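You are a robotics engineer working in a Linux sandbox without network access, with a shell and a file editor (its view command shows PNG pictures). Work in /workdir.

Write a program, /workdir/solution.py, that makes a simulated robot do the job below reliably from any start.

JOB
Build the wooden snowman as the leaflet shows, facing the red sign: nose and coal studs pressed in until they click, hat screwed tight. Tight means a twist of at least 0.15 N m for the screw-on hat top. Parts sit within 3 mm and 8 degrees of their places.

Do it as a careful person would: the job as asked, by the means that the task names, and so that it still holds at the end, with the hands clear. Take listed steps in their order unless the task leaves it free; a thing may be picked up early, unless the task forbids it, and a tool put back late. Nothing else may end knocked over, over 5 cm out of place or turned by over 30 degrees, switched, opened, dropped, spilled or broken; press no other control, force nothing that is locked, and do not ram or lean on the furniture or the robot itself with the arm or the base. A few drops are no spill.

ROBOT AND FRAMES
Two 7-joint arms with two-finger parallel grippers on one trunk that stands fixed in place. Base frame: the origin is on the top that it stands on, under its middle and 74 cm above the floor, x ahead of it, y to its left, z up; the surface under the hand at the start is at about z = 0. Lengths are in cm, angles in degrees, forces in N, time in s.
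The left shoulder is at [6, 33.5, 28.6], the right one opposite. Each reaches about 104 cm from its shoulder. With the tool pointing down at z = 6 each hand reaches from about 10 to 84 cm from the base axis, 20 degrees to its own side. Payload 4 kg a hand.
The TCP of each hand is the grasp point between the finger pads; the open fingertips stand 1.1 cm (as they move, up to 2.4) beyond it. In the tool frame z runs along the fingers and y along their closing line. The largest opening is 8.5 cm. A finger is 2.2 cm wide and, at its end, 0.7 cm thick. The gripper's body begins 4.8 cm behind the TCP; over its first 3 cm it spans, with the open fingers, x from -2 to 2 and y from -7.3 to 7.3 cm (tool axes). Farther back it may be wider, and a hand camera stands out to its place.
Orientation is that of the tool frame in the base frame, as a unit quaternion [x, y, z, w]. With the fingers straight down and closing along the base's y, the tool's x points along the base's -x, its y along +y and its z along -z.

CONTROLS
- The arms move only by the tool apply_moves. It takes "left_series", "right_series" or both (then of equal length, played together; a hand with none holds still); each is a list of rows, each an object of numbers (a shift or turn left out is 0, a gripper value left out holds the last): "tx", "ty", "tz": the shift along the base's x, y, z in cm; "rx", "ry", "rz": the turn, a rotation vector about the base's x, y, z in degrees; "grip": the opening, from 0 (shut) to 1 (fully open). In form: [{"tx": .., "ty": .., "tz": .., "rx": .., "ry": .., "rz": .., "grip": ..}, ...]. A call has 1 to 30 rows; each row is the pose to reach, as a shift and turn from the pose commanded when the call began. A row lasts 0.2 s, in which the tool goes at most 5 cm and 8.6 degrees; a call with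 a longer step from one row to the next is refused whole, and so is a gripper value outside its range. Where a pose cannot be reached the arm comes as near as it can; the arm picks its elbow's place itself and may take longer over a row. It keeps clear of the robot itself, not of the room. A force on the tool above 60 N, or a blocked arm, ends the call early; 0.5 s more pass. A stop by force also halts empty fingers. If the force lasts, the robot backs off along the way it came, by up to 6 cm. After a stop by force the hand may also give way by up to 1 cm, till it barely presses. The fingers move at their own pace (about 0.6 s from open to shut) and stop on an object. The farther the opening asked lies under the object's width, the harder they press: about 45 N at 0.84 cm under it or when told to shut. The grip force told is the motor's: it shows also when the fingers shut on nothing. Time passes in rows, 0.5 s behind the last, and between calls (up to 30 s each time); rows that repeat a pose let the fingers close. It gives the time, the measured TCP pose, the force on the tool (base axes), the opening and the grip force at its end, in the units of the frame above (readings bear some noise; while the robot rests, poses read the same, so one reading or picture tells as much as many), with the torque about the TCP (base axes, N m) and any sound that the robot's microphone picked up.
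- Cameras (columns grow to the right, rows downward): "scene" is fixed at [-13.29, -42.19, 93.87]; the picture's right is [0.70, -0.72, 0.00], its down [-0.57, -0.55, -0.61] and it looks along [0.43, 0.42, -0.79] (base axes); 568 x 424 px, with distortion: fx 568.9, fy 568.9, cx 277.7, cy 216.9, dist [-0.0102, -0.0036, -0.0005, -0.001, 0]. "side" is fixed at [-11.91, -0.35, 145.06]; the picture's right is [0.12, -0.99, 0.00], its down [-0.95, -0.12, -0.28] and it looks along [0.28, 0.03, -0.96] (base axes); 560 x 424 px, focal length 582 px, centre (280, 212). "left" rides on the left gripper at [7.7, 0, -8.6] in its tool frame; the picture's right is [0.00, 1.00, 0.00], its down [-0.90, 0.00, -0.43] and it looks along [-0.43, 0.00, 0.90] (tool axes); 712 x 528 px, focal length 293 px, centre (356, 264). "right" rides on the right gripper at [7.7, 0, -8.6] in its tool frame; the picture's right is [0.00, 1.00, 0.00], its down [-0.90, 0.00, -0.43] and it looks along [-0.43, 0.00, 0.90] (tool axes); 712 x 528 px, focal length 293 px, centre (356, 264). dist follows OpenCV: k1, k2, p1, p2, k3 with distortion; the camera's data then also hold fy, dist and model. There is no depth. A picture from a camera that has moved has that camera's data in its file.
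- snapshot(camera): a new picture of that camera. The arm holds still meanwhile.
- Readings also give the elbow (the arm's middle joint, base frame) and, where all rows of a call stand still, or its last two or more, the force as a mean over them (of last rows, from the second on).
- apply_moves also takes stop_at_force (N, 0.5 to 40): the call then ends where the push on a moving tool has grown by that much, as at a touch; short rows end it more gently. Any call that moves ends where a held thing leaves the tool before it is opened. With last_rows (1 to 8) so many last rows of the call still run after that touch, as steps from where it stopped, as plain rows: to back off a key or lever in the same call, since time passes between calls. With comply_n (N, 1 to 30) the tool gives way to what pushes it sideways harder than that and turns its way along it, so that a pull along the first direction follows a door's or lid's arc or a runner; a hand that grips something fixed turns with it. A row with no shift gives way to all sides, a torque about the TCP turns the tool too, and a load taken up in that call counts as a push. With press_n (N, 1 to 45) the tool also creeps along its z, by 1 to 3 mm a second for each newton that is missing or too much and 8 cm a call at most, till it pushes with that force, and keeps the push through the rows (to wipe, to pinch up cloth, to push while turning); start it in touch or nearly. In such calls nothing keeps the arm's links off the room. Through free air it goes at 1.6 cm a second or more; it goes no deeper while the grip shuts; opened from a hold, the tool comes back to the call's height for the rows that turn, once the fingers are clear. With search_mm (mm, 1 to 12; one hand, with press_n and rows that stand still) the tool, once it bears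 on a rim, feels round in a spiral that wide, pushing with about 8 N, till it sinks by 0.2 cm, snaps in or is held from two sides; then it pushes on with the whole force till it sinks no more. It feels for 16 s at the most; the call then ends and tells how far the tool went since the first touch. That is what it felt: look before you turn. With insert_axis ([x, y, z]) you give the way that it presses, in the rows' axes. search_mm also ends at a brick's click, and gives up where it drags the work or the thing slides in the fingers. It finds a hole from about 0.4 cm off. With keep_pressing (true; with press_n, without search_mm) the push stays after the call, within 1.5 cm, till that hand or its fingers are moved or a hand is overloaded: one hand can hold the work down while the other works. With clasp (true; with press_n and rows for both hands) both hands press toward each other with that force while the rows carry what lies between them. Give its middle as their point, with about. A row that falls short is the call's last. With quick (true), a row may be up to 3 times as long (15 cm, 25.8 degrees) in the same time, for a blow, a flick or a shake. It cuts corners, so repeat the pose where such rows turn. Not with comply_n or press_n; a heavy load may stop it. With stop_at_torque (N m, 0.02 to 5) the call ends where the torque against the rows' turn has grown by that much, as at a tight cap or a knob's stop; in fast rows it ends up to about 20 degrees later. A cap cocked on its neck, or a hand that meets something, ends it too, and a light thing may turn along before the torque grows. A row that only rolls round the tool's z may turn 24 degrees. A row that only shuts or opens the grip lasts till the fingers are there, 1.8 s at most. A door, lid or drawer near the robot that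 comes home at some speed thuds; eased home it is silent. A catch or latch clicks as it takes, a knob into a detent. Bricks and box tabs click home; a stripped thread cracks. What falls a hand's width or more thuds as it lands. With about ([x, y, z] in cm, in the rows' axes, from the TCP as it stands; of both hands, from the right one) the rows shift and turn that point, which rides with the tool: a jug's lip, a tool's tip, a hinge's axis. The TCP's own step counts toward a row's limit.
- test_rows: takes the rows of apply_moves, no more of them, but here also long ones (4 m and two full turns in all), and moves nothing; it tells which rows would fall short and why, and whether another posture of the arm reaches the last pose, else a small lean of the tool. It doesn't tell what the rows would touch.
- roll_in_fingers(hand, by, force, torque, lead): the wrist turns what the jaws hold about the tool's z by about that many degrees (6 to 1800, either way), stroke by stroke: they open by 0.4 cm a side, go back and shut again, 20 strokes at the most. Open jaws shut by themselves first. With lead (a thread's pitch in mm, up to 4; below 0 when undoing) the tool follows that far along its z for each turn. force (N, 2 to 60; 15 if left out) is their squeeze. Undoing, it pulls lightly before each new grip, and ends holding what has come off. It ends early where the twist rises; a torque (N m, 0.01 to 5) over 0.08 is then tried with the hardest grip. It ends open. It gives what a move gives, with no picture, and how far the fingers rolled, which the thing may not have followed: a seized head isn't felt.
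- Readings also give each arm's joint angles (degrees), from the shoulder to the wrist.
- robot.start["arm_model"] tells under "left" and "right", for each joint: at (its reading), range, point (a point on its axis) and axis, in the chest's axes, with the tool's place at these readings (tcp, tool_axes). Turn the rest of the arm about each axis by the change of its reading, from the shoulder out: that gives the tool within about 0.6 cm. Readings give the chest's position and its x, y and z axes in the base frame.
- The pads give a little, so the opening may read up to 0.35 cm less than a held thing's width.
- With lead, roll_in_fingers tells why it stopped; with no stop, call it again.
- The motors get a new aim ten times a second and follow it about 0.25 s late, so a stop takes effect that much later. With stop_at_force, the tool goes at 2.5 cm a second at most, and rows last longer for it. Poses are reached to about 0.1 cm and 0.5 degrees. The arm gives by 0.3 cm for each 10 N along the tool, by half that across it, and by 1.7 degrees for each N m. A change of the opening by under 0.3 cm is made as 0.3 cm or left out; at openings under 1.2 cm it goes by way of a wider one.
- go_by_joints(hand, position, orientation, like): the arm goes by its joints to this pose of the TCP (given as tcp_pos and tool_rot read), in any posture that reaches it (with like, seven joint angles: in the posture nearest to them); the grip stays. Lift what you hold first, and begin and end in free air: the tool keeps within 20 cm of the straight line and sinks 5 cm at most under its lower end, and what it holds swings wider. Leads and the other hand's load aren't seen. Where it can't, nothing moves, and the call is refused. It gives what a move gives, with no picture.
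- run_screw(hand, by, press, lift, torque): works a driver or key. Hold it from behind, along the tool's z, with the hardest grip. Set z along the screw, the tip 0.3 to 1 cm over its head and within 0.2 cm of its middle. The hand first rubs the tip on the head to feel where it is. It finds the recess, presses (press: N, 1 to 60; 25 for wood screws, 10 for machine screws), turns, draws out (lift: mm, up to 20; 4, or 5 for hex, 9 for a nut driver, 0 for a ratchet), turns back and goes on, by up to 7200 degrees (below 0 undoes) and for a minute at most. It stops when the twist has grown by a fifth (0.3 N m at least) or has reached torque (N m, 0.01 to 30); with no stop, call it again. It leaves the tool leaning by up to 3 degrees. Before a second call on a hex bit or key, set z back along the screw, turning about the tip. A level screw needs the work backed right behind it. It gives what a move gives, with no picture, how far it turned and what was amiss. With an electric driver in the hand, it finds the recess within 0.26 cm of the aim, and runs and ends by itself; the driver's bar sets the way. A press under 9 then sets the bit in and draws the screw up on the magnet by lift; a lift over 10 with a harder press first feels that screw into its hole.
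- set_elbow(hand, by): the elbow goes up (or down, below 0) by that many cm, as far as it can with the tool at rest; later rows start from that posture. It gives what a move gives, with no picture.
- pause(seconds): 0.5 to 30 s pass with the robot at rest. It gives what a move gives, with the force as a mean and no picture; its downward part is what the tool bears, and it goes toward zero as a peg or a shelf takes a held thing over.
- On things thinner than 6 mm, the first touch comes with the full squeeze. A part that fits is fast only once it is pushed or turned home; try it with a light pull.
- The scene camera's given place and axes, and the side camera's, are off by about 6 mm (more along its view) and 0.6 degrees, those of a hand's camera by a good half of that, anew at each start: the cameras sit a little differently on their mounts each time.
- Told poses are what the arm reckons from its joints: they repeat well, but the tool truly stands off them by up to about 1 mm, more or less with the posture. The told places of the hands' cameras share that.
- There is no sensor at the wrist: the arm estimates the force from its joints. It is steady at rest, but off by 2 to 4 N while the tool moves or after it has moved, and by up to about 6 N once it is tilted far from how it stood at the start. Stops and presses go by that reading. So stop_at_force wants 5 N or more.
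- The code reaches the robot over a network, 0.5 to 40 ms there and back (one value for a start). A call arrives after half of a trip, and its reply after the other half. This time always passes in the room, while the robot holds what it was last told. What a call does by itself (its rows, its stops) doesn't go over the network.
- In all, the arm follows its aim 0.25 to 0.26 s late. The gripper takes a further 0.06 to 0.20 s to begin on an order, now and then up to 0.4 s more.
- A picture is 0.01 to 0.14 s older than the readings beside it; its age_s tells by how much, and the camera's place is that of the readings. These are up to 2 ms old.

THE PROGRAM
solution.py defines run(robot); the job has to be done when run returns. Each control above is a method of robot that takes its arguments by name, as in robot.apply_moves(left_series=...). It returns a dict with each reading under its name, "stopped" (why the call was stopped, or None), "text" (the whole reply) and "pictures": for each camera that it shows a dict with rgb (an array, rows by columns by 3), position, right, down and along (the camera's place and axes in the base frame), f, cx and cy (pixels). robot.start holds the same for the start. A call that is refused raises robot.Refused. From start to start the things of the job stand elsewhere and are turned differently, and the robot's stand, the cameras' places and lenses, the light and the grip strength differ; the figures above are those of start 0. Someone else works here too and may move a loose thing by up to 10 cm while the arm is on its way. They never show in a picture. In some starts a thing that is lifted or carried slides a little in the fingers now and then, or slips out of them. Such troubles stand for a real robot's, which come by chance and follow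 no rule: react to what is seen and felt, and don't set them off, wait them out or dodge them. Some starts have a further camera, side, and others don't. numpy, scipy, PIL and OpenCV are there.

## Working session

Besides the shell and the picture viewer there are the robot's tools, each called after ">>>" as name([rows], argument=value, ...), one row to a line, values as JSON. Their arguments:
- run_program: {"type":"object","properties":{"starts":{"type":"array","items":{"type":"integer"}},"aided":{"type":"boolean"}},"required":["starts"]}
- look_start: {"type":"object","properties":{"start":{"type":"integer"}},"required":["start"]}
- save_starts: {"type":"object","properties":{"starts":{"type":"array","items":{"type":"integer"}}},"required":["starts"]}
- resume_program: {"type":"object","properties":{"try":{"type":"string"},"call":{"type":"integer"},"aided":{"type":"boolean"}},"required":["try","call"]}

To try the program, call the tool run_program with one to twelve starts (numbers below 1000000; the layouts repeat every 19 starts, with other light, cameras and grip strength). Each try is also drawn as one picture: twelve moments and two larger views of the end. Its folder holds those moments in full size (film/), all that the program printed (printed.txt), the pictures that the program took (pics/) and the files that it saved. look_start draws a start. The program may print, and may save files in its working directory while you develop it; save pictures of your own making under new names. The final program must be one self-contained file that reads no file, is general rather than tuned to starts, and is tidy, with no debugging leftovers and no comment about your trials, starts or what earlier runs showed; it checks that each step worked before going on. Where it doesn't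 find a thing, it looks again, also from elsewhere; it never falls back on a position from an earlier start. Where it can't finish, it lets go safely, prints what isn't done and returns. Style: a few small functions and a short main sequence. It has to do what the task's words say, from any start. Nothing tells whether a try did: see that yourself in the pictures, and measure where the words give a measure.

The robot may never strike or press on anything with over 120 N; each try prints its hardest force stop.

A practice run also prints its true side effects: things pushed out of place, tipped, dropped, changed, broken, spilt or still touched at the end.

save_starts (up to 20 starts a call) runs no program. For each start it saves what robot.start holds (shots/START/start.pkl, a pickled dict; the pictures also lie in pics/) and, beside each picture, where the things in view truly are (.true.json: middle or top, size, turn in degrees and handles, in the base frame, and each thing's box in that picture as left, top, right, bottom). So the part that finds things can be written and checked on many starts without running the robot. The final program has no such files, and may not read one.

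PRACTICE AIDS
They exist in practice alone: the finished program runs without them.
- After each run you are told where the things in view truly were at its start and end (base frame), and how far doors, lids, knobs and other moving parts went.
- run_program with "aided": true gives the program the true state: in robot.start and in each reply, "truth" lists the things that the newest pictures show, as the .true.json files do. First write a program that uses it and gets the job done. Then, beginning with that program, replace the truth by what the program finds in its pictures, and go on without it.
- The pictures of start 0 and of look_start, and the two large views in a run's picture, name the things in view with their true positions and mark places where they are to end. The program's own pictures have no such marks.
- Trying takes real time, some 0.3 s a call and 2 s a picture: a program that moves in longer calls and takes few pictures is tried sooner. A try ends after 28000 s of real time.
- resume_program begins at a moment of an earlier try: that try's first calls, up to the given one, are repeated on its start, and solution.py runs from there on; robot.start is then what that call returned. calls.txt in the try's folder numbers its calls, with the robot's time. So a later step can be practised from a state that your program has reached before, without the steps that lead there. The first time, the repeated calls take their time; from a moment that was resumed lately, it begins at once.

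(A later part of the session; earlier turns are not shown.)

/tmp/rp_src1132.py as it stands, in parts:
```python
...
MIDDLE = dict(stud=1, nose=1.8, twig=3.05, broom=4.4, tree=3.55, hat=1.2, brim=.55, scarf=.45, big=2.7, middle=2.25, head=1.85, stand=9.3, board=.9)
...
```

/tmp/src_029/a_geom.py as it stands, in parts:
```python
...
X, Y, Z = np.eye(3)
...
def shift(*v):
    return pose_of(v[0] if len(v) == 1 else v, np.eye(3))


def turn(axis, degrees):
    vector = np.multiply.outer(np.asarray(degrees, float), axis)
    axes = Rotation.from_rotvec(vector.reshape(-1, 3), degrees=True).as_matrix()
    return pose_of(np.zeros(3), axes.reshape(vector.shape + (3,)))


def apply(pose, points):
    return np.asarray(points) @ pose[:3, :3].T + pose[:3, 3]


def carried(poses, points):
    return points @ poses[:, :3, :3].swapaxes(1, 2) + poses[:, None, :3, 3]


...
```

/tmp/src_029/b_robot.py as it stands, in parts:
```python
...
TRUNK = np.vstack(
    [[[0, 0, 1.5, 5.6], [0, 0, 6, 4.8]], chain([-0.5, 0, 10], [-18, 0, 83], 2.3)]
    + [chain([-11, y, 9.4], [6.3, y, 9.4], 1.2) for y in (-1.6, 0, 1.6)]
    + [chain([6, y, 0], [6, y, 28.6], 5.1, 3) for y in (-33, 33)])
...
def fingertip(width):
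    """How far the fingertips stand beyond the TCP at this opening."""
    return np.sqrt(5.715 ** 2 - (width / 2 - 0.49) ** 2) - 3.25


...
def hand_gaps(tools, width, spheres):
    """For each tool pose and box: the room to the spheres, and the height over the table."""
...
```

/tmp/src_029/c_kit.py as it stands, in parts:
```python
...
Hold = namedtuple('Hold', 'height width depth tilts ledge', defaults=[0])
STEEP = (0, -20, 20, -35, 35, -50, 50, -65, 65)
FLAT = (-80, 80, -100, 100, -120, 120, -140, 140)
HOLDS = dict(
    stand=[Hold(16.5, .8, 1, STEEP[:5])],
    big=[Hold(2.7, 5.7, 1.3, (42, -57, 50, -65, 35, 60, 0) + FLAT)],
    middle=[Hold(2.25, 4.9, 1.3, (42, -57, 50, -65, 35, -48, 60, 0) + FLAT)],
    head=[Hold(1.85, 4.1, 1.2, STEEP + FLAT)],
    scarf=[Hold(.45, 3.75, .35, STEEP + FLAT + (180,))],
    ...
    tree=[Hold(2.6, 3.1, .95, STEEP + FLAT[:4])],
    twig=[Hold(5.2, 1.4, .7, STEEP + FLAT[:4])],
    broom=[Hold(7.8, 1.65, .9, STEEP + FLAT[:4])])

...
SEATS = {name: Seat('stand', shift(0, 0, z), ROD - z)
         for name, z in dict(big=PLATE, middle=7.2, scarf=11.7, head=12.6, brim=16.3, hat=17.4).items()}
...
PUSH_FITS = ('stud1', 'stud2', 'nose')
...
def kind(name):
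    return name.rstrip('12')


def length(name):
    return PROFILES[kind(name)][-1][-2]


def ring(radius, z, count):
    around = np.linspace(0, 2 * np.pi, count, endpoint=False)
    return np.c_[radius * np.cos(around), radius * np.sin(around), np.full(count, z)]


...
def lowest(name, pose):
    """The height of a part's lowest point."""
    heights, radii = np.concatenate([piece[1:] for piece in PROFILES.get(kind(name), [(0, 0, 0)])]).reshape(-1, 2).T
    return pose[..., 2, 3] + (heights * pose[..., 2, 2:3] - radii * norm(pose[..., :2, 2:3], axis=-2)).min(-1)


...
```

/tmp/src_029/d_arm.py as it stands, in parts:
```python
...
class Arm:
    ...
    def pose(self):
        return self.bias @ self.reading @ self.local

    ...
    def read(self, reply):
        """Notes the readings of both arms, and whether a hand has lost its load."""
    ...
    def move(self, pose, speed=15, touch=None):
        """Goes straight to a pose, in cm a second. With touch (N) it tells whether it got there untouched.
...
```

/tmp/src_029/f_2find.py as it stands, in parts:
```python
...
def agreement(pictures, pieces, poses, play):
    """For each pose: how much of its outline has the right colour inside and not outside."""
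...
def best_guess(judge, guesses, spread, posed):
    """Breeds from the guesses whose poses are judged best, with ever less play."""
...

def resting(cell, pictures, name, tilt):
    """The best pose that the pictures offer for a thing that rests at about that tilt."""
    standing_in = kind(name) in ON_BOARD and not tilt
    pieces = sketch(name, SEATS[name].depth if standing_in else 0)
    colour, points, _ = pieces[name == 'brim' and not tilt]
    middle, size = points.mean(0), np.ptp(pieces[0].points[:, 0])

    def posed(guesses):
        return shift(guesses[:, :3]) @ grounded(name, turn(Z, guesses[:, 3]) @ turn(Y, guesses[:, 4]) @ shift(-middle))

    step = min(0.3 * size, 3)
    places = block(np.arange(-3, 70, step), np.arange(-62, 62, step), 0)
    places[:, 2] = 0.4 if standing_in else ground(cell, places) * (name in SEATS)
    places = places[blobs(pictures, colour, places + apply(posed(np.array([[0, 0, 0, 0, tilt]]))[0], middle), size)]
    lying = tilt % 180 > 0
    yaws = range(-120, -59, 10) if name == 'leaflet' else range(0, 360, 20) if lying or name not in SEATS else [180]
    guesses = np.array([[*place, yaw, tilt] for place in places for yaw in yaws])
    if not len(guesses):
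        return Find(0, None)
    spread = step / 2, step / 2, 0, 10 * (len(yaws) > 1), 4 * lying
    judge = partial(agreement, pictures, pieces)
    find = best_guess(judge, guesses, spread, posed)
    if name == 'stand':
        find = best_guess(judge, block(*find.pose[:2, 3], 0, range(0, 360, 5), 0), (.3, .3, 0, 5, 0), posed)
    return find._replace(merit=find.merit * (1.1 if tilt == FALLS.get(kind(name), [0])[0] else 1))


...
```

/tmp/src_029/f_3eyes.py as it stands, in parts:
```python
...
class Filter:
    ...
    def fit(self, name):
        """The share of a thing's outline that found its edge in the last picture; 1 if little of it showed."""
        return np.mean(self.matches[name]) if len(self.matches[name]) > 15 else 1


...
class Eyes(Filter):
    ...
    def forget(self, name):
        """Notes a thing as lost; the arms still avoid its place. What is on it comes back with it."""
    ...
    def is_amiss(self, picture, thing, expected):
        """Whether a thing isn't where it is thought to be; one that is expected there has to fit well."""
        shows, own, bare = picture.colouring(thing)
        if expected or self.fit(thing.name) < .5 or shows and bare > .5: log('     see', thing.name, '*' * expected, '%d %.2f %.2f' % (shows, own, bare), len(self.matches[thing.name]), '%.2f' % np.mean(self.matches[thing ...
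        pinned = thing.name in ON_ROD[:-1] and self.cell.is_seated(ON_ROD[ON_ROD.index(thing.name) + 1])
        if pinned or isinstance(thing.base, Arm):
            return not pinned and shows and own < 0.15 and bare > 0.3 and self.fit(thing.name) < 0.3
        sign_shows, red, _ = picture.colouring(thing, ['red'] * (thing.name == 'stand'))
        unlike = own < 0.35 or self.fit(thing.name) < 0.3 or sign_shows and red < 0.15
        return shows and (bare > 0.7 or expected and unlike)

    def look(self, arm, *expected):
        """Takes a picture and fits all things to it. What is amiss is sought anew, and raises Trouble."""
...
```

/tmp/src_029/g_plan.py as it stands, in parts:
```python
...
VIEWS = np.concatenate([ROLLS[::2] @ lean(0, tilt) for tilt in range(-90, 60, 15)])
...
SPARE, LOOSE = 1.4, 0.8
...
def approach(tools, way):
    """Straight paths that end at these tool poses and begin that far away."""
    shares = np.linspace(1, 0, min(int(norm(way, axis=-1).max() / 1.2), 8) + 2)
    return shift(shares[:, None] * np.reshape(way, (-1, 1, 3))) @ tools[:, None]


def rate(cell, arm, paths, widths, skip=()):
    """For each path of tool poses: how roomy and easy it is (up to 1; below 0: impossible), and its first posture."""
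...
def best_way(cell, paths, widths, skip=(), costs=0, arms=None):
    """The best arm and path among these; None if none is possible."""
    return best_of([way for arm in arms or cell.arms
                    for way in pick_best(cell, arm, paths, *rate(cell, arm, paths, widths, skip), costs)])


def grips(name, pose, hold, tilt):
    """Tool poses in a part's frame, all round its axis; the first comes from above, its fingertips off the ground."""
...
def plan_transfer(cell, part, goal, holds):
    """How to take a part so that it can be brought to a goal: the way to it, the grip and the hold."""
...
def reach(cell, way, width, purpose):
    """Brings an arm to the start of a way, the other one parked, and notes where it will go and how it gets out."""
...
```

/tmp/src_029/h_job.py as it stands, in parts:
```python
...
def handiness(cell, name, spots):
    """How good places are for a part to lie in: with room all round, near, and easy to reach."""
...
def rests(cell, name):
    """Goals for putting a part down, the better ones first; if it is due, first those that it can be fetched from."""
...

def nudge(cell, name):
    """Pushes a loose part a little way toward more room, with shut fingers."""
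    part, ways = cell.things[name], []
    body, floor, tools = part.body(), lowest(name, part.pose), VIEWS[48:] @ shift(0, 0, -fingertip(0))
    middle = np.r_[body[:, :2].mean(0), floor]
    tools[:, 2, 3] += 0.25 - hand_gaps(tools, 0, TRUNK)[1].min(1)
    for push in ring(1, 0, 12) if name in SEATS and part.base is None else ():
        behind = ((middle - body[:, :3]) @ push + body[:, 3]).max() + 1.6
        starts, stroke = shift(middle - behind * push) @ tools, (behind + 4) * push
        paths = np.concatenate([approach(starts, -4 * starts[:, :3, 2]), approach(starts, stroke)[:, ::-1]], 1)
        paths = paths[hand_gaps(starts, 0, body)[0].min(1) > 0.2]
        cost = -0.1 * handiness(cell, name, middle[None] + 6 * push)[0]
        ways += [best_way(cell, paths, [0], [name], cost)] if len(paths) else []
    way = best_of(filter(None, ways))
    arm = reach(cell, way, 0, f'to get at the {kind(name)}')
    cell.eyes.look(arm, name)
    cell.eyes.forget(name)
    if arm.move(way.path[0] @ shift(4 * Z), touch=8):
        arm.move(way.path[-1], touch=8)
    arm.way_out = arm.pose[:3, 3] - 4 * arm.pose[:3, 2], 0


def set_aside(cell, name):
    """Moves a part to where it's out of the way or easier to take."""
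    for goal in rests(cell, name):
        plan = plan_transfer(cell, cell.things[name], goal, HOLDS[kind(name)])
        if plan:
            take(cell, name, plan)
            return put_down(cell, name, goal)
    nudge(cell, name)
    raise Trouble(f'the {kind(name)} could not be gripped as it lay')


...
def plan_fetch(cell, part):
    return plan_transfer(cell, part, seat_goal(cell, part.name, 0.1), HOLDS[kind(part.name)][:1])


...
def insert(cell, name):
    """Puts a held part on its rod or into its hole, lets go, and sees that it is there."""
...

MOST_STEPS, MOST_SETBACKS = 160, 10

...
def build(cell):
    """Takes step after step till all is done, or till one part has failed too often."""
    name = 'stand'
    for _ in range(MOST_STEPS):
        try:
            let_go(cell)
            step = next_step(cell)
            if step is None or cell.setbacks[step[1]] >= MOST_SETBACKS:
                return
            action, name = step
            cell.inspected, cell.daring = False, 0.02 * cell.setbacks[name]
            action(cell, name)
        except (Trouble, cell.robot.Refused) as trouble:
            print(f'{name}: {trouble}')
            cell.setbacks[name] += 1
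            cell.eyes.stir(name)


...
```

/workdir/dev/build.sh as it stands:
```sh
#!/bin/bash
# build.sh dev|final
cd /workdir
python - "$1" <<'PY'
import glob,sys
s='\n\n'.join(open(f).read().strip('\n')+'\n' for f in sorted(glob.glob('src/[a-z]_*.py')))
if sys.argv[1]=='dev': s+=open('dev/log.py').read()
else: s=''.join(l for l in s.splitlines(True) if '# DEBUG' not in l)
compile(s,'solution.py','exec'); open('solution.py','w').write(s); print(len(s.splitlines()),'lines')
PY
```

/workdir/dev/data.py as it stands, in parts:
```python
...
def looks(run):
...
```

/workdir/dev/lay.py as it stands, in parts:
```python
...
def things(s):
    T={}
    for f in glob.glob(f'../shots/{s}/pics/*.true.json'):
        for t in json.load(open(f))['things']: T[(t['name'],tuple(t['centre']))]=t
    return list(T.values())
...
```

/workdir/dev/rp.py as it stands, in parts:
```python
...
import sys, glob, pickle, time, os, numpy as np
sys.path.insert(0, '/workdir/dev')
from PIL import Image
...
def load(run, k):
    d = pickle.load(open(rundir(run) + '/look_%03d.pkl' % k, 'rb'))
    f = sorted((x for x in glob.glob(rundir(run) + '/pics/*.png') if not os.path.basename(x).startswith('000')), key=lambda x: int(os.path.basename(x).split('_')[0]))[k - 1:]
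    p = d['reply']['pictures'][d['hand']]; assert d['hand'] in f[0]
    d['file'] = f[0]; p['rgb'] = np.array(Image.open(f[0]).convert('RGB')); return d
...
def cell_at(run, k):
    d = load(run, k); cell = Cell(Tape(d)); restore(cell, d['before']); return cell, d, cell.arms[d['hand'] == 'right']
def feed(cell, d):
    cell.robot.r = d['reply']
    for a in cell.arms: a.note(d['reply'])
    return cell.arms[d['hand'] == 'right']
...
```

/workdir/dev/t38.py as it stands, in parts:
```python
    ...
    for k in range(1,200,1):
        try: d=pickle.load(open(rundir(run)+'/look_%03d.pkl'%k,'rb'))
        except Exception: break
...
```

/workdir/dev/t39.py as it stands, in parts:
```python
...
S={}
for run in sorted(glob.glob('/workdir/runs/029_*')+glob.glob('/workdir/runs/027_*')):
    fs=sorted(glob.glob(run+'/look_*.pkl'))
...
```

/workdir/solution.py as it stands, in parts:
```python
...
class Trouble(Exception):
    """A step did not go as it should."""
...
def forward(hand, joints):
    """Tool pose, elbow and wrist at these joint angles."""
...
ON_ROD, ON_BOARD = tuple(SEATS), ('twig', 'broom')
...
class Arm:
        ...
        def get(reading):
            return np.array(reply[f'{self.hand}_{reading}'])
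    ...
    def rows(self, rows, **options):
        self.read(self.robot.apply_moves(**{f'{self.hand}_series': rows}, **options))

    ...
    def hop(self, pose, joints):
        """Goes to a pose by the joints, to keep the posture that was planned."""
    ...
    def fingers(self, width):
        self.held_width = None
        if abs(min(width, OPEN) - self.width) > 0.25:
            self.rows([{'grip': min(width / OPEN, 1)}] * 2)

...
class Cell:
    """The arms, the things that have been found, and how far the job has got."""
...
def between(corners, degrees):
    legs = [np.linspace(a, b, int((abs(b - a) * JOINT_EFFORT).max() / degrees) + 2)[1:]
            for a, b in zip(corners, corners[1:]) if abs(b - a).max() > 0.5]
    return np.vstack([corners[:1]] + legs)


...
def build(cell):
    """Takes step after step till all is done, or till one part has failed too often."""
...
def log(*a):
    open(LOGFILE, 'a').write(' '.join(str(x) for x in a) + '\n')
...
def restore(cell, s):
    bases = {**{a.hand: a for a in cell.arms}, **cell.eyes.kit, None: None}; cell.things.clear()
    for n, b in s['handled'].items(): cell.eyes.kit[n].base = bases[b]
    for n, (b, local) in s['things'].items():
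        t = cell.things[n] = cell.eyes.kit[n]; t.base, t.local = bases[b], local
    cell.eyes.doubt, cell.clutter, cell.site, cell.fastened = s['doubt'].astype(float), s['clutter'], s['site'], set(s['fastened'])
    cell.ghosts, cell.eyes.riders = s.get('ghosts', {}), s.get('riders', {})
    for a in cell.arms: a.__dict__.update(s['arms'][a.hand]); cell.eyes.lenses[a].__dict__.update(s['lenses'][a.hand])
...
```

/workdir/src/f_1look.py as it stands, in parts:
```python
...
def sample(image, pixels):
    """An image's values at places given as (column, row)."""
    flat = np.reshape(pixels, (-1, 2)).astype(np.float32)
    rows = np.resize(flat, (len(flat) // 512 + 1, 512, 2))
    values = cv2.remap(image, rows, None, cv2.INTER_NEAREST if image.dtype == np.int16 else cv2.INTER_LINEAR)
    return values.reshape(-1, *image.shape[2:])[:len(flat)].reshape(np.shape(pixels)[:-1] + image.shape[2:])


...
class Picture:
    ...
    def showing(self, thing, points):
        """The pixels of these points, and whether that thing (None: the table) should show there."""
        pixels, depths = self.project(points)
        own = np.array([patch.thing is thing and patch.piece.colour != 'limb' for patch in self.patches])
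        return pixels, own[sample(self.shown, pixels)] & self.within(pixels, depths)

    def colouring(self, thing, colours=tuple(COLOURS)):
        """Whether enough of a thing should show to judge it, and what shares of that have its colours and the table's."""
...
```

View /tmp/a.png

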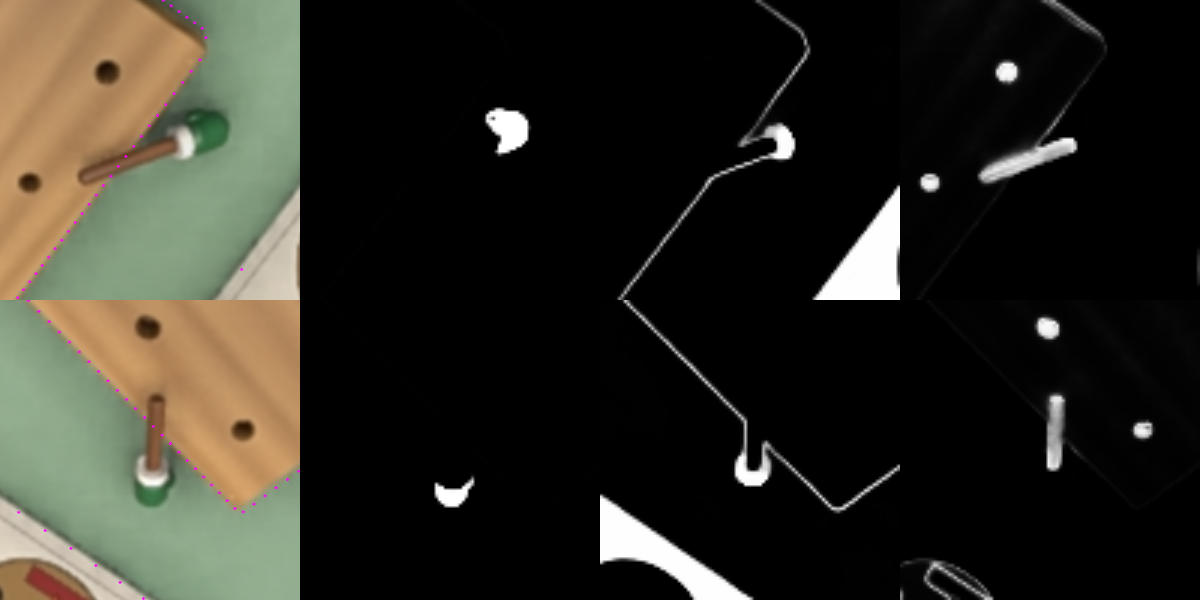

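```bash
cd /workdir/dev; export OMP_NUM_THREADS=1; cat > /tmp/e2.py <<'E'
import sys; sys.path.insert(0,'/workdir/dev'); from sub import sub
sub('f_2find.py','''    """The best pose that the pictures offer for a thing that rests at about that tilt."""''',
'''    """The best pose that the pictures offer for a thing that rests at about that tilt; a long one may lean on an edge."""''')
sub('f_2find.py','''    guesses = np.array([[*place, yaw, tilt] for place in places for yaw in yaws])
''','''    slopes = (0, -20, 24) if lying and length(name) > 5 else [0]
    guesses = np.array([[x, y, 0 if slope else z, yaw, tilt + slope] for x, y, z in places for yaw in yaws for slope in slopes])
''')
sub('f_2find.py','''    spread = step / 2, step / 2, 0, 10 * (len(yaws) > 1), 4 * lying
    judge = partial(agreement, pictures, pieces)
    find = best_guess(judge, guesses, spread, posed)
''','''    find = best_guess(judge, guesses, (step / 2, step / 2, 0, 10 * (len(yaws) > 1), 4 * lying), posed)
''')
sub('f_2find.py','''    step = min(0.3 * size, 3)
''','''    def judge(poses, play):
        return agreement(pictures, pieces, poses, play) * (openness(pictures, poses) if name in PUSH_FITS else 1)

    step = min(0.3 * size, 3)
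''')
sub('f_2find.py','''def resting(''','''def openness(pictures, poses):
    """The share of bare table round each pose where nothing known hides it. It is low for a spot on a strange thing."""
    seen = bare = 3
    for picture in pictures:
        pixels, open_table = picture.showing(None, carried(poses, Z[None]) * (X + Y) + ring(2.8, 0, 12))
        seen, bare = seen + open_table.sum(1), bare + (open_table * sample(picture.like['table'], pixels)).sum(1) / 255
    return bare / seen


def resting(''')
sub('c_kit.py','''    twig=[Hold(5.2, 1.4, .7, STEEP + FLAT[:4])],
    broom=[Hold(7.8, 1.65, .9, STEEP + FLAT[:4])])''','''    twig=[Hold(5.2, 1.4, .7, STEEP + FLAT[:4]), Hold(1.2, .5, .45, FLAT + STEEP[5:])],
    broom=[Hold(7.8, 1.65, .9, STEEP + FLAT[:4]), Hold(1.8, .5, .45, FLAT + STEEP[5:])])''')
sub('f_3eyes.py','''        unlike = own < 0.35 or self.fit(thing.name) < 0.3 or sign_shows and red < 0.15
''','''        fit = self.fit(thing.name)
        unlike = own < (0.2 if fit > 0.8 and len(self.matches[thing.name]) > 15 else 0.35) or fit < 0.3 or sign_shows and red < 0.15
''')
E
python /tmp/e2.py; time python t36.py 029:413 twig2 169 170; for k in "130 131" "138 139" "152 153" "132 133 134 135 136 137"; do python t36.py 029:412 twig2 $k | tail -2; done; python t36.py 027:330 twig2 131 132; python t36.py 027:330 twig2 148 149;  python t36.py 029:416 broom 131 132; grep -h 'see broom \*' ../runs/029*/log.txt | awk '$5<0.45' 
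```

```text
[44.8, 17.2, 0.6] -8.0 85 ['-1.6', '2.4', '-1.7', '-1.4']
[34.4, 11.1, 11.7] -35.0 58 ['-1.7', '-2.0', '-1.7', '-1.7']
0 -0.34 [44.48 16.8   3.45] [0. 0. 1.] ['-0.1', '-0.2', '-0.2']
85 4.18 [44.69 17.24  0.61] [0.14 0.98 0.1 ] ['3.4', '1.2', '3.2']
0 0.57 [43.15 -1.22  3.45] [0. 0. 1.] ['-0.3', '0.7', '0.5']
85 3.74 [43.96 -0.57  1.72] [ 0.71  0.57 -0.41] ['1.8', '2.3', '3.0']
0 0.04 [43.17 -1.29  3.45] [0. 0. 1.] ['-0.7', '0.6', '-0.1']
85 3.84 [43.84 -0.53  1.67] [ 0.71  0.58 -0.39] ['2.1', '2.4', '2.9']
0 -1.57 [42.57  3.53  3.45] [0. 0. 1.] ['-0.2', '-1.2', '-1.3']
85 3.78 [43.84 -0.4   1.61] [ 0.72  0.59 -0.36] ['2.1', '2.6', '2.7']
0 -1.11 [43.16 -1.93  3.45] [0. 0. 1.] ['-1.0', '-0.3', '-0.8']
85 4.29 [44.04 -0.61  1.52] [ 0.7   0.63 -0.32] ['2.1', '3.0', '3.2']
[39.0, -14.5, 2.3] -43.0 84 ['-1.6', '-1.5', '-1.9', '2.1']
[39.4, -17.4, 3.5] -15.0 0 ['0.3', '0.3', '0.3', '0.3']
0 2.85 [ 39.47 -17.22   3.45] [0. 0. 1.] ['4.2', '-0.2', '-0.2']
85 4.46 [ 39.09 -14.25   2.38] [-0.67 -0.74  0.09] ['4.1', '2.4', '2.3']
[40.8, -16.2, 2.4] 151.0 85 ['-2.0', '3.6', '-1.8', '-1.6']
[35.5, 10.8, 11.7] -66.0 58 ['-0.7', '-1.4', '-1.4', '-1.3']
0 -0.28 [ 39.01 -18.57   3.45] [0. 0. 1.] ['1.4', '-1.4', '-1.1']
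85 3.94 [ 40.85 -16.2    2.45] [-0.5  -0.86  0.11] ['3.3', '2.3', '2.1']
[16.4, 1.7, 0.6] -110.0 86 ['-2.6', '1.2', '-2.7', '-1.6']
0 -0.48 [15.38  1.94  4.8 ] [0. 0. 1.] ['-1.0', '2.0']
86 5.23 [16.32  1.61  0.65] [ 0.95 -0.32  0.05] ['2.8', '5.1']
     see broom * 1 0.30 0.00 29 0.86
     see broom * 1 0.30 0.00 29 1.00
real	0m1.860s
user	0m1.697s
sys	0m0.153s
```

```bash
cd /workdir/dev; export OMP_NUM_THREADS=1; cat > /tmp/e3.py <<'E'
import sys,re; sys.path.insert(0,'/workdir/dev'); from sub import sub
sub('f_3eyes.py','''        fit = self.fit(thing.name)
        unlike = own < (0.2 if fit > 0.8 and len(self.matches[thing.name]) > 15 else 0.35) or fit < 0.3 or sign_shows and red < 0.15
''','''        unlike = own < (0.25 if fit > 0.8 else 0.35) or fit < 0.3 or sign_shows and red < 0.15
''')
sub('f_3eyes.py','''        shows, own, bare = picture.colouring(thing)
''','''        (shows, own, bare), fit = picture.colouring(thing), self.fit(thing.name)
''')
sub('f_3eyes.py',"bare > 0.3 and self.fit(thing.name) < 0.3","bare > 0.3 and fit < 0.3")
s=open('/workdir/src/h_job.py').read()
a,b=s.index('def nudge('),s.index('def set_aside(')
s=s[:a]+'''def plan_push(cell, part, count=12000):
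    """The best of many chance strokes of shut fingers that begin just behind a part and push it toward more room."""
    body, tools = part.body(), VIEWS[48:] @ shift(0, 0, -fingertip(0))
    middle = np.r_[body[:, :2].mean(0), lowest(part.name, part.pose)]
    tools[:, 2, 3] += 0.25 - hand_gaps(tools, 0, TRUNK)[1].min(1)
    side, veer = cell.chance.uniform([0, -40], [360, 40], (count, 2)).T
    backs, pushes = turn(Z, side)[:, :3, 0], -6.5 * turn(Z, side + veer)[:, :3, 0]
    behind = (backs @ (body[:, :3] - middle).T + body[:, 3]).max(1, keepdims=True) + 1.6
    starts = shift(middle + behind * backs) @ cell.chance.choice(tools, count)
    paths = np.concatenate([approach(starts, -4 * starts[:, :3, 2]), approach(starts, pushes)[:, ::-1]], 1)
    costs = 0.004 * abs(veer) - 0.1 * handiness(cell, part.name, middle + pushes)
    clear = np.flatnonzero(hand_gaps(starts, 0, body)[0].min(1) > 0.2)
    for tried in np.array_split(clear[np.argsort(costs[clear])], 6):
        if way := best_way(cell, paths[tried], [0], [part.name], costs[tried]):
            return way
    return None


def nudge(cell, name):
    """Pushes a loose part a little way. It has to be sought anew then, and also if no push is possible."""
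    part = cell.things[name]
    way = plan_push(cell, part) if name in SEATS and part.base is None else None
    try:
        arm = reach(cell, way, 0, f'to get at the {kind(name)}')
        cell.eyes.look(arm, name)
    finally:
        cell.eyes.forget(name)
    if arm.move(way.path[0] @ shift(4 * Z), touch=8):
        arm.move(way.path[-1], touch=8)
    arm.way_out = arm.pose[:3, 3] - 4 * arm.pose[:3, 2], 0


'''+s[b:]
s=s.replace("MOST_STEPS, MOST_SETBACKS = 160, 10","MOST_STEPS, MOST_SETBACKS = 240, 15").replace("False, 0.02 * cell.setbacks[name]","False, 0.02 * min(cell.setbacks[name], 6)")
open('/workdir/src/h_job.py','w').write(s)
E
python /tmp/e3.py; cat > t40.py <<'E'
import rp
from rp import *
# t40.py run name looks... : find a fallen part, then plan for it
run,name=sys.argv[1:3]; ks=list(map(int,sys.argv[3:]))
rp.log=lambda *a:None
cell,d,arm=cell_at(run,ks[0])
for k in ks:
    d=load(run,k)
    try: cell.eyes.look(feed(cell,d))
    except Trouble as e: print(e)
cell.eyes.forget(name); cell.eyes.find(len(ks),1.5); part=cell.things[name]
print('found',apply(part.pose,MIDDLE[kind(name)]*Z),part.pose[:3,2],'stand',cell.things['stand'].pose[:3,3])
for a in cell.arms: a.way_out=None
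t=time.time(); p=plan_fetch(cell,part); print('fetch',p and p[0].value)
for i,goal in enumerate(rests(cell,name)):
    p=plan_transfer(cell,part,goal,HOLDS[kind(name)])
    if p or i>5: break
print('aside',i,p and (p[0].value,p[2].height,p[0].path[-1][:3,2]),'%.1fs'%(time.time()-t))
for i in range(4):
    t=time.time(); w=plan_push(cell,part)
    print('push',w and (w.arm.hand,round(w.value,2),apply(w.path[0],(4+fingertip(0))*Z),w.path[-1][:3,3]-apply(w.path[0],4*Z),w.path[-1][:3,2],w.path[-1][:3,0]),'%.1fs'%(time.time()-t))
E
python t40.py 029:413 twig2 169 170;  python t40.py 029:412 twig2 130 131
```

```text
found [44.73 17.21  0.55] [0.15 0.98 0.11] stand [33.28 14.5   0.02]
fetch None
aside 6 None 4.5s
push ('left', np.float64(0.6), array([43.29, 12.84,  0.45]), array([-1.18,  6.39, -0.  ]), array([ 0.07, -0.25, -0.97]), array([ 0.25, -0.93,  0.26])) 4.7s
push ('left', np.float64(0.52), array([43.73, 12.69,  0.95]), array([-1.91,  6.21,  0.  ]), array([ 0.18, -0.68, -0.71]), array([ 0.18, -0.68,  0.71])) 4.2s
push ('left', np.float64(0.54), array([43.44, 12.78,  0.72]), array([-1.86,  6.23, -0.  ]), array([ 0.13, -0.48, -0.87]), array([-0.22,  0.84, -0.5 ])) 4.1s
push ('left', np.float64(0.58), array([44.34, 12.6 ,  0.72]), array([-1.35,  6.36, -0.  ]), array([ 0.13, -0.48, -0.87]), array([-0.22,  0.84, -0.5 ])) 4.3s
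found [44.01 -0.57  1.61] [ 0.7   0.56 -0.44] stand [32.38 15.96  0.  ]
fetch None
aside 6 None 5.1s
push None 6.3s
push None 5.6s
push None 5.5s
push None 5.4s
```

```bash
cd /workdir/dev; export OMP_NUM_THREADS=1; cat > /tmp/e4.py <<'E'
import sys,re; sys.path.insert(0,'/workdir/dev'); from sub import sub
sub('c_kit.py',"Hold(1.2, .5, .45, FLAT + STEEP[5:])","Hold(.7, .5, .45, FLAT + STEEP[5:])")
sub('c_kit.py',"Hold(1.8, .5, .45, FLAT + STEEP[5:])","Hold(.9, .5, .45, FLAT + STEEP[5:])")
s=open('/workdir/src/h_job.py').read()
a,b=s.index('def plan_push('),s.index('def nudge(')
s=s[:a]+'''def plan_push(cell, part, count=12000):
    """The best of many chance strokes of shut fingers that begin just behind a part and push it toward more room."""
    body, chance, tools = part.body(), cell.chance, VIEWS[48:] @ shift(0, 0, -fingertip(0))
    tools[:, 2, 3] += lowest(part.name, part.pose) + 0.25 - hand_gaps(tools, 0, TRUNK)[1].min(1)
    spots, pushes = body[:, :3] * (X + Y), chance.choice(ring(1, 0, 72), count)
    aims = chance.choice(spots, count) + chance.uniform(-0.6, 0.6, (count, 1)) * np.cross(pushes, Z)
    behind = (((aims[:, None] - spots) * pushes[:, None]).sum(-1) + body[:, 3]).max(1) + chance.uniform(1, 1.8, count)
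    starts = shift(aims - behind[:, None] * pushes) @ chance.choice(tools, count)
    paths = np.concatenate([approach(starts, -4 * starts[:, :3, 2]), approach(starts, 7 * pushes)[:, ::-1]], 1)
    askew = abs(np.cross(aims - spots.mean(0), pushes)[:, 2])
    costs = 0.15 * askew - 0.1 * handiness(cell, part.name, spots.mean(0) + 6 * pushes)
    clear = np.flatnonzero(hand_gaps(starts, 0, body)[0].min(1) > 0.2)
    for tried in np.array_split(clear[np.argsort(costs[clear])], 6):
        if way := best_way(cell, paths[tried], [0], [part.name], costs[tried]):
            return way
    return None


'''+s[b:]
open('/workdir/src/h_job.py','w').write(s)
E
python /tmp/e4.py; python t40.py 029:413 twig2 169 170;  python t40.py 029:412 twig2 130 131
```

```text
found [44.73 17.21  0.55] [0.15 0.98 0.11] stand [33.28 14.5   0.02]
fetch None
aside 6 None 4.4s
push ('left', np.float64(0.17), array([44.57, 21.72,  0.45]), array([-0.61, -6.97, -0.  ]), array([ 0.13, -0.22, -0.97]), array([-0.48,  0.84, -0.26])) 4.3s
push ('left', np.float64(0.26), array([44.37, 12.93,  0.45]), array([-0.61,  6.97, -0.  ]), array([ 0.22, -0.13, -0.97]), array([ 0.84, -0.48,  0.26])) 3.9s
push ('left', np.float64(0.11), array([44.23, 12.82,  0.95]), array([0., 7., 0.]), array([ 0.18, -0.68, -0.71]), array([ 0.18, -0.68,  0.71])) 3.5s
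push ('left', np.float64(0.23), array([44.97, 12.96,  0.72]), array([-0.61,  6.97,  0.  ]), array([ 0.25, -0.43, -0.87]), array([-0.43,  0.75, -0.5 ])) 3.3s
found [44.01 -0.57  1.61] [ 0.7   0.56 -0.44] stand [32.38 15.96  0.  ]
fetch None
aside 6 None 5.4s
push None 5.2s
push None 5.5s
push None 6.2s
push None 6.6s
```

```bash
cd /workdir/dev; export OMP_NUM_THREADS=1; cat > /tmp/d1.py <<'E'
import sys; sys.argv=['','029:412','twig2','130','131']
exec(open('/workdir/dev/t40.py').read().split('t=time.time(); p=plan_fetch')[0])
for hold in HOLDS['twig']:
  for tilt in hold.tilts:
    around=grips(name,part.pose,hold,tilt)
    if around is None: continue
    level=abs((part.pose@around)[:,2,1])<.15; tools=part.pose@around[level]
    t=tools[0]; out=[]
    for n,th in [*cell.things.items(),('clutter',None),('ghost',None)]:
        if n==name: continue
        b=cell.clutter if n=='clutter' else np.vstack([TRUNK,*cell.ghosts.values()]) if n=='ghost' else th.body()
        r,h=hand_gaps(tools,hold.width+SPARE,b); 
        if r.min(1).max()<.4: out.append((n,round(r.min(1).max(),2),r[np.argmax(r.min(1))].argmin()))
    print(hold.height,tilt,level.sum(),t[:3,2],apply(t,fingertip(hold.width)*Z),out,[rate(cell,a,approach(tools,-8*tools[:,:3,2]),(hold.width,hold.width+SPARE),[name])[0].max().round(2) for a in cell.arms])
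c=cell.clutter; print(c[norm(c[:,:2]-[44,0],axis=1)<15]); print(cell.things['board'].pose[:3,3])
E
python /tmp/d1.py
```

```text
Traceback (most recent call last):
  File "/tmp/d1.py", line 2, in <module>
    exec(open('/workdir/dev/t40.py').read().split('t=time.time(); p=plan_fetch')[0])
    ~~~~^^^^^^^^^^^^^^^^^^^^^^^^^^^^^^^^^^^^^^^^^^^^^^^^^^^^^^^^^^^^^^^^^^^^^^^^^^^^
  File "<string>", line 1, in <module>
ModuleNotFoundError: No module named 'rp'
```

```bash
cd /workdir/dev; export OMP_NUM_THREADS=1; sed -i '1s#^#import sys; sys.path.insert(0,"/workdir/dev")\n#' /tmp/d1.py; python /tmp/d1.py
```

```text
found [44.01 -0.57  1.61] [ 0.7   0.56 -0.44] stand [32.38 15.96  0.  ]
5.2 -50 6 [-0.72 -0.57 -0.4 ] [45.01  0.23  1.14] [] [np.float64(-1.0), np.float64(-1.0)]
5.2 50 6 [-0.72 -0.57 -0.4 ] [45.01  0.23  1.14] [] [np.float64(-1.0), np.float64(-1.0)]
5.2 -65 6 [-0.61 -0.48 -0.63] [44.94  0.17  0.99] [('board', np.float64(0.27), np.int64(1))] [np.float64(-1.0), np.float64(-1.0)]
5.2 65 6 [-0.61 -0.48 -0.63] [44.94  0.17  0.99] [('board', np.float64(0.27), np.int64(0))] [np.float64(-1.0), np.float64(-1.0)]
5.2 -80 6 [-0.46 -0.37 -0.81] [44.89  0.13  0.78] [('board', np.float64(-0.07), np.int64(1))] [np.float64(-1.0), np.float64(-1.0)]
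5.2 80 6 [-0.46 -0.37 -0.81] [44.89  0.13  0.78] [('board', np.float64(-0.07), np.int64(0))] [np.float64(-1.0), np.float64(-1.0)]
5.2 -100 6 [-0.22 -0.17 -0.96] [44.92  0.15  0.44] [('board', np.float64(-0.63), np.int64(1))] [np.float64(-1.0), np.float64(-1.0)]
5.2 100 6 [-0.22 -0.17 -0.96] [44.92  0.15  0.44] [('board', np.float64(-0.63), np.int64(0))] [np.float64(-1.0), np.float64(-1.0)]
0.7 -80 6 [-0.46 -0.37 -0.81] [42.15 -2.04  2.29] [('board', np.float64(-0.01), np.int64(1))] [np.float64(-1.0), np.float64(-1.0)]
0.7 80 6 [-0.46 -0.37 -0.81] [42.15 -2.04  2.29] [('board', np.float64(-0.01), np.int64(0))] [np.float64(-1.0), np.float64(-1.0)]
0.7 -100 6 [-0.22 -0.17 -0.96] [42.26 -1.95  2.22] [('board', np.float64(0.26), np.int64(1))] [np.float64(0.79), np.float64(0.76)]
0.7 100 6 [-0.22 -0.17 -0.96] [42.26 -1.95  2.22] [('board', np.float64(0.26), np.int64(0))] [np.float64(0.82), np.float64(0.69)]
0.7 -120 6 [-0. -0. -1.] [42.36 -1.87  2.2 ] [('board', np.float64(0.32), np.int64(1))] [np.float64(0.84), np.float64(0.82)]
0.7 120 6 [-0. -0. -1.] [42.36 -1.87  2.2 ] [('board', np.float64(0.32), np.int64(0))] [np.float64(0.86), np.float64(0.76)]
0.7 -140 6 [ 0.31  0.25 -0.92] [42.5  -1.76  2.24] [('board', np.float64(0.0), np.int64(1))] [np.float64(-1.0), np.float64(-1.0)]
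0.7 140 6 [ 0.31  0.25 -0.92] [42.5  -1.76  2.24] [('board', np.float64(0.0), np.int64(0))] [np.float64(-1.0), np.float64(-1.0)]
0.7 -50 6 [-0.72 -0.57 -0.4 ] [42.04 -2.13  2.47] [('board', np.float64(-0.24), np.int64(0))] [np.float64(-1.0), np.float64(-1.0)]
0.7 50 6 [-0.72 -0.57 -0.4 ] [42.04 -2.13  2.47] [('board', np.float64(-0.24), np.int64(1))] [np.float64(-1.0), np.float64(-1.0)]
0.7 -65 6 [-0.61 -0.48 -0.63] [42.08 -2.09  2.37] [('board', np.float64(-0.12), np.int64(1))] [np.float64(-1.0), np.float64(-1.0)]
0.7 65 6 [-0.61 -0.48 -0.63] [42.08 -2.09  2.37] [('board', np.float64(-0.12), np.int64(0))] [np.float64(-1.0), np.float64(-1.0)]
[]
[37.57 -6.59 -0.  ]
```

```bash
cd /workdir/dev; export OMP_NUM_THREADS=1; sed -i 's/if p or i>5: break/if p: break/; s/for i in range(4):/for i in range(1):/' t40.py; python t40.py 029:412 twig2 130 131;  python t40.py 029:413 twig2 169 170; grep -n 'look 130\|look 129' ../runs/029_start412/log.txt; sed -n 1180,1192p ../runs/029_start412/log.txt | cut -c1-150; tail -3 ../runs/029_start412/calls.txt | cut -c1-200; sed -n 1,40p dry.py
```

```text
found [44.01 -0.57  1.61] [ 0.7   0.56 -0.44] stand [32.38 15.96  0.  ]
fetch None
aside 9 (np.float64(0.7794007857737795), 0.7, array([-0.22, -0.17, -0.96])) 15.2s
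push None 7.2s
found [44.73 17.21  0.55] [0.15 0.98 0.11] stand [33.28 14.5   0.02]
fetch None
aside 47 None 27.1s
push ('left', np.float64(0.11), array([44.  , 12.42,  0.45]), array([ 0.,  7., -0.]), array([ 0.18, -0.18, -0.97]), array([ 0.68, -0.68,  0.26])) 5.8s
1176:[744] look 129 left twig2
1194:[755] look 130 left
[746] 1501s apply l [40.63 -3.3   7.22] F [ 0.6 -0.3  1.7] w 2.81 [ 32  39  -4 103 -30  34  95] {'stop_at_force': 12}   
[747] 1502s apply l [40.64 -3.26  7.22] F [-0.6 -0.5  1.1] w 2.81 [ 32  39  -4 104 -30  34  94]    
[748] 1503s apply l [40.64 -3.26  7.22] F [-0.6 -0.5  1.3] w 1.4 [ 32  39  -4 104 -30  34  94]    
[749] 1504s apply l [40.63 -3.25 10.75] F [ 1.2 -1.1  0.1] w 1.4 [ 33  35  -3 102 -28  39  91]    
>> insert twig2
   way to the place of the twig left 0.98 z [-0.04 -0.82 -0.57] x [-1.   -0.02  0.1 ]
[750] 1506s go_by l [41.07 -1.72 14.94] F [ 0.1 -0.6 -0.2] w 1.4 [ 32  31  -2 101 -26  45  89] dq 1   
[751] 1508s go_by l [41.75 -0.3  15.24] F [ 1.1 -1.4  0.9] w 0.0 [ 27  31  -4 100 -25  48  70] dq 11  stopped (left hand): the held thing left the too
!! insert the part slipped out of the fingers
[752] 1510s apply l [41.74 -0.31 15.24] F [ 1.1 -1.4  0.9] w 1.01 [ 27  31  -4 100 -25  48  70]    
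>> search twig2
   way to look there left 0.94 z [ 0.13 -0.22 -0.97] x [-0.48  0.84 -0.26]
[753] 1517s go_by l [40.36  1.46 19.76] F [-0.8 -0.9  1.1] w 1.01 [ 54  23  25 103 -26  51 -33] dq 0   
858 1809.9 s snapshot
859 1844.4 s go_by_joints
860 1849.0 s go_by_joints
import sys, json, glob, numpy as np, os
sys.path.insert(0, '/workdir/dev')
src = ''.join(open(f).read() + '\n' for f in sorted(glob.glob('/workdir/src/[a-z]_*.py'))) + open('/workdir/dev/log.py').read()
SRC = f'/tmp/dry_src{os.getpid()}.py'; open(SRC, 'w').write(src)
exec(compile(src, SRC, 'exec'))
def layout(s):
    T = {}
    for f in glob.glob(f'/workdir/shots/{s}/pics/*.true.json'):
        for t in json.load(open(f))['things']: T[(t['name'], tuple(t['centre']))] = t
    L = list(T.values()); names = [t['name'] for t in L]
    tw = [np.array(t['centre'][:2]) for t in L if t['name'] == 'twig arm']; br = [t for t in L if t['name'] == 'toy broom']
    if 'peg board' not in names:
        a = br[0]['yaw']; c = np.array(br[0]['centre'][:2]) - (turn(Z, a)[:2, :2] @ [8, 2.8])
        L.append(dict(name='peg board', centre=[*c, .9], yaw=a, tilt=0, foot_top_z=[0, 1.8]))
    if 'snowman leaflet' not in names: L.append(dict(name='snowman leaflet', centre=[57, 12, 13.3], yaw=-90, tilt=0, foot_top_z=[0, 26.5]))
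    for n, k in (('coal stud', 2), ('carrot nose', 1), ('screw-on hat top', 1), ('little fir tree', 1), ('top hat brim', 1)):
        for i in range(k - names.count(n)): L.append(dict(name=n, centre=[22 + 8 * i + (len(n) % 3) * 0, -30 - len(n) % 7, .65 if n[0] == 'c' else 1], yaw=30, tilt={'coal stud': 90, 'carrot nose': 104}.get(n, 0), foot_top_z=[0, 1]))
    return L
class Fake:
    class Refused(Exception): pass
    def __init__(s, lay):
        import pickle
        st = pickle.load(open(f'/workdir/shots/{lay}/start.pkl', 'rb')); s.t = 0
        s.T = {h: pose_of(np.array(st[h + '_tcp_pos']), Rotation.from_quat(st[h + '_tool_rot']).as_matrix()) for h in SIDE}
        s.q = {h: np.array(st[h + '_joint angles']) for h in SIDE}; s.w = {h: 8.5 for h in SIDE}
        s.truth = layout(lay); s.start = s.reply(); s.cell = None
    def reply(s, **kw):
        r = dict(t=s.t, stopped=None, text='', truth=s.truth)
        for h in SIDE:
            r.update({h + '_tcp_pos': s.T[h][:3, 3].tolist(), h + '_tool_rot': Rotation.from_matrix(s.T[h][:3, :3]).as_quat(), h + '_joint angles': s.q[h], h + '_gripper_width': s.w[h], h + '_gripper_force': 0, h + '_contact_force': [0, 0, 0], h + '_torque': [0, 0, 0]})
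        r.update(kw); return r
    def apply_moves(s, left_series=None, right_series=None, **kw):
        h = 'left' if left_series else 'right'; rows = left_series or right_series; r = rows[-1]; ex = {}
        d = np.array([r.get(k, 0) for k in ('tx', 'ty', 'tz')]); w = [r.get(k, 0) for k in ('rx', 'ry', 'rz')]
        s.t += .5 + max(.2 * len(rows), norm(d) / 2.5 if 'stop_at_force' in kw else 0)
        s.T[h] = pose_of(s.T[h][:3, 3] + d, Rotation.from_rotvec(w, degrees=True).as_matrix() @ s.T[h][:3, :3])
        q = nearest_posture(h, s.T[h], s.q[h])
        if q is None: log('UNREACHABLE')
        else: s.q[h] = q
        if 'grip' in r:
```

```bash
cd /workdir/dev; export OMP_NUM_THREADS=1; cat > resume.py <<'E'
import sys,pickle,base64,zlib,glob,subprocess
run=glob.glob('/workdir/runs/'+sys.argv[1].replace(':','_start'))[0]; d=pickle.load(open(run+'/look_%03d.pkl'%int(sys.argv[2]),'rb'))
subprocess.run(['/workdir/dev/build.sh','dev'])
open('/workdir/solution.py','a').write('''
import base64, zlib
_init = Cell.__init__
def _resumed(cell, robot):
    _init(cell, robot); restore(cell, pickle.loads(zlib.decompress(base64.b64decode(%r))))
    cell.eyes.lost.update({k: np.array(v, float) for k, v in %s.items()})
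Cell.__init__ = _resumed
''' % (base64.b64encode(zlib.compress(pickle.dumps(d['before']))), sys.argv[3] if len(sys.argv)>3 else '{}'))
print('call',d['call']); print([l for l in open(run+'/calls.txt') if l.startswith('%d '%d['call'])])
E
cat > stress.py <<'E'

# ---- practice: lets parts fall on purpose, to exercise the recovery
DROPS = {}
_drive = drive
def drive(cell, arm, corners):
    part = cell.load(arm)
    if not DROPS:
        rng = np.random.default_rng(int(abs(cell.robot.start['left_tcp_pos'][0] * 1e3 + cell.robot.start['right_tcp_pos'][1] * 1e5)))
        DROPS.update({n: rng.uniform(0.2, 1) if rng.random() < p else None for n, p in dict(scarf=.4, brim=.5, hat=.5, stud1=.2, stud2=.2, nose=.4, broom=.7, tree=.5, twig1=.5, twig2=.5).items()})
    if not part or DROPS.get(part.name) is None: return _drive(cell, arm, corners)
    hops = between(corners, 20)[1:]; share, DROPS[part.name] = DROPS[part.name], None
    for joints in hops[:int(share * len(hops)) + 1]: arm.hop(forward(arm.hand, joints)[0], joints)
    log('## DROP', part.name, apply(part.pose, MIDDLE[kind(part.name)] * Z))
    arm.fingers(arm.width + 0.9); arm.rows([{}] * 3); arm.fingers(arm.width + 1.5); arm.fingers(0)
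    raise Trouble('the part slipped out of the fingers')
_need = need
def need(cell, name):
    if cell.setbacks[name] >= MOST_SETBACKS - 2 and name not in ON_ROD and name != 'stand': return None
    return _need(cell, name)
E
python resume.py 029:412 130 "dict(twig2=[41.7,-.3,15])"; sed -n 753,756p ../runs/029_start412/calls.txt
```

```text
2082 lines
call 755
['755 1523.5 s snapshot\n']
753 1517.4 s go_by_joints
754 1523.5 s go_by_joints
755 1523.5 s snapshot
756 1531.5 s go_by_joints
```

>>> resume_program(try="029_start412", call=754, aided=true)

```text
start 412: the program ran to its end; ended at 1757 s after 107 calls; force stops 0; side effects: none; picture: runs/030_start412/film.png
truly, at the start (base frame, cm): snowman stand middle [23.3, 14.0, 9.3], turned -89.0 degrees; big snowball middle [37.6, 17.7, 2.7], turned -91.0 degrees; middle snowball middle [20.7, 35.3, 2.3], turned -114.0 degrees; snowman head middle [39.2, 26.5, 1.9], turned -80.0 degrees; knitted scarf ring middle [11.7, 43.7, 0.5], turned 91.0 degrees; top hat brim middle [24.9, -2.3, 0.6], turned 18.0 degrees; twig arm middle [41.0, 1.1, 3.5], turned -4.0 degrees; twig arm middle [40.7, -3.9, 3.5], turned -4.0 degrees; little fir tree middle [22.3, -13.5, 3.6], turned 8.0 degrees; toy broom middle [39.9, -14.9, 4.8], turned -94.0 degrees; screw-on hat top middle [41.2, 7.9, 1.2], turned -15.0 degrees; carrot nose middle [28.4, -10.2, 0.6], turned 50.0 degrees; coal stud middle [45.2, 17.6, 0.7], turned 154.0 degrees; coal stud middle [18.5, -3.5, 0.7], turned 28.0 degrees; peg board middle [37.7, -6.7, 0.9], turned -94.0 degrees; wood paint pot middle [63.5, 53.6, 3.1], turned -65.0 degrees
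truly, at the end (base frame, cm): snowman stand middle [32.4, 16.1, 9.3], turned -67.0 degrees; big snowball middle [32.5, 16.1, 4.5], turned -67.0 degrees; middle snowball middle [32.5, 16.1, 9.4], turned -68.0 degrees; snowman head middle [32.4, 16.1, 14.4], turned -66.0 degrees; knitted scarf ring middle [32.4, 16.2, 12.1], turned 53.0 degrees; top hat brim middle [32.4, 16.1, 16.8], turned -4.0 degrees; twig arm middle [33.8, 12.9, 11.7], turned -157.0 degrees; twig arm middle [31.2, 19.3, 11.7], turned -67.0 degrees; little fir tree middle [31.0, 21.0, 4.2], turned 173.0 degrees; toy broom middle [32.9, 10.9, 4.9], turned 19.0 degrees; screw-on hat top middle [32.4, 16.1, 18.6], turned -82.0 degrees; carrot nose middle [29.8, 15.0, 14.4], turned -66.0 degrees; coal stud middle [30.2, 15.2, 9.4], turned -68.0 degrees; coal stud middle [29.9, 15.0, 4.5], turned -67.0 degrees
the snowman is built
```

```bash
cd /workdir/dev; grep -E '^(>>|!!)|locate|err' ../runs/030_start412/log.txt | cut -c1-140 | head -50; python resume.py 029:413 169 "dict(twig2=[44.8,17.2,1])"
```

```text
>> search twig2
   locate twig2 -0.2 3.9 -0.0
>> fetch twig2
>> set_aside twig2
>> take twig2
     err twig2[-0.14  0.08 -0.17]-1
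>> put_down twig2
     err twig2[ 0.05  0.08 -0.08]1
>> fetch twig2
>> take twig2
     err twig2[-0.01  0.1  -0.01]-1
>> insert twig2
     err middle[-0.03  0.01  0.05]-0 twig2*[ 0.02  0.03 -0.12]-1
     err twig2*[ 0.04  0.01 -0.12]-1
     err middle[-0.03  0.01  0.05]-0 twig2*[ 0.06 -0.   -0.1 ]-1
     err twig2*[ 0.04 -0.04 -0.1 ]-1
     err middle[-0.03  0.01  0.05]-0 twig2*[ 0.05 -0.06 -0.09]-1
     err twig2*[ 0.12 -0.04 -0.08]-1
>> hold_stand
     err twig2[-0.02  0.02  0.05]-0
>> inspect stand
     err big[-0.01 -0.01 -0.  ]1 middle[-0.01  0.    0.05]1
     err big[-0.01 -0.01 -0.  ]1 middle[-0.01  0.    0.05]0
     err big[-0.01 -0.   -0.  ]0 middle[-0.01  0.01  0.05]0
     err big[-0.01 -0.   -0.  ]0 middle[-0.01  0.01  0.05]0
>> clear_away
2082 lines
call 1076
['1076 2141.2 s snapshot\n']
```

>>> resume_program(try="029_start413", call=1075, aided=true)

```text
start 413: the program ran to its end; ended at 2505 s after 140 calls; force stops 0; side effects: none; picture: runs/031_start413/film.png
truly, at the start (base frame, cm): snowman stand middle [26.3, -1.4, 9.3], turned -88.0 degrees; big snowball middle [22.7, 12.4, 2.7], turned -61.0 degrees; middle snowball middle [28.6, 28.9, 2.3], turned -132.0 degrees; snowman head middle [34.4, 14.3, 1.9], turned -81.0 degrees; knitted scarf ring middle [13.6, 17.1, 0.5], turned 60.0 degrees; top hat brim middle [0.1, -20.7, 0.6], turned -86.0 degrees; twig arm middle [35.2, -16.2, 3.5], turned 6.0 degrees; twig arm middle [35.7, -21.2, 3.5], turned 6.0 degrees; little fir tree middle [46.3, -34.5, 3.6], turned 61.0 degrees; toy broom middle [36.9, -32.1, 4.8], turned -84.0 degrees; screw-on hat top middle [37.6, -3.0, 1.2], turned -11.0 degrees; carrot nose middle [11.1, -6.8, 0.6], turned 144.0 degrees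; coal stud middle [10.9, -19.4, 0.7], turned 117.0 degrees; coal stud middle [21.5, -11.4, 0.7], turned -28.0 degrees; snowman leaflet middle [54.6, 9.9, 13.3], turned -97.0 degrees; peg board middle [33.2, -24.4, 0.9], turned -84.0 degrees
truly, at the end (base frame, cm): snowman stand middle [33.4, 14.5, 9.3], turned -75.0 degrees; big snowball middle [33.4, 14.5, 4.5], turned -73.0 degrees; middle snowball middle [33.4, 14.5, 9.4], turned -73.0 degrees; snowman head middle [33.5, 14.5, 14.4], turned -76.0 degrees; knitted scarf ring middle [33.4, 14.4, 12.1], turned 146.0 degrees; top hat brim middle [33.4, 14.5, 16.8], turned -33.0 degrees; twig arm middle [32.4, 17.8, 11.7], turned 44.0 degrees; twig arm middle [34.4, 11.2, 11.7], turned -35.0 degrees; little fir tree middle [32.7, 19.5, 4.2], turned 155.0 degrees; toy broom middle [33.2, 9.2, 4.9], turned -85.0 degrees; screw-on hat top middle [33.4, 14.5, 18.6], turned -19.0 degrees; carrot nose middle [30.7, 13.8, 14.4], turned -76.0 degrees; coal stud middle [31.1, 13.8, 9.4], turned -73.0 degrees; coal stud middle [30.7, 13.6, 4.5], turned -73.0 degrees
twig2: the twig could not be gripped as it lay
twig2: the twig could not be gripped as it lay
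the snowman is built
```

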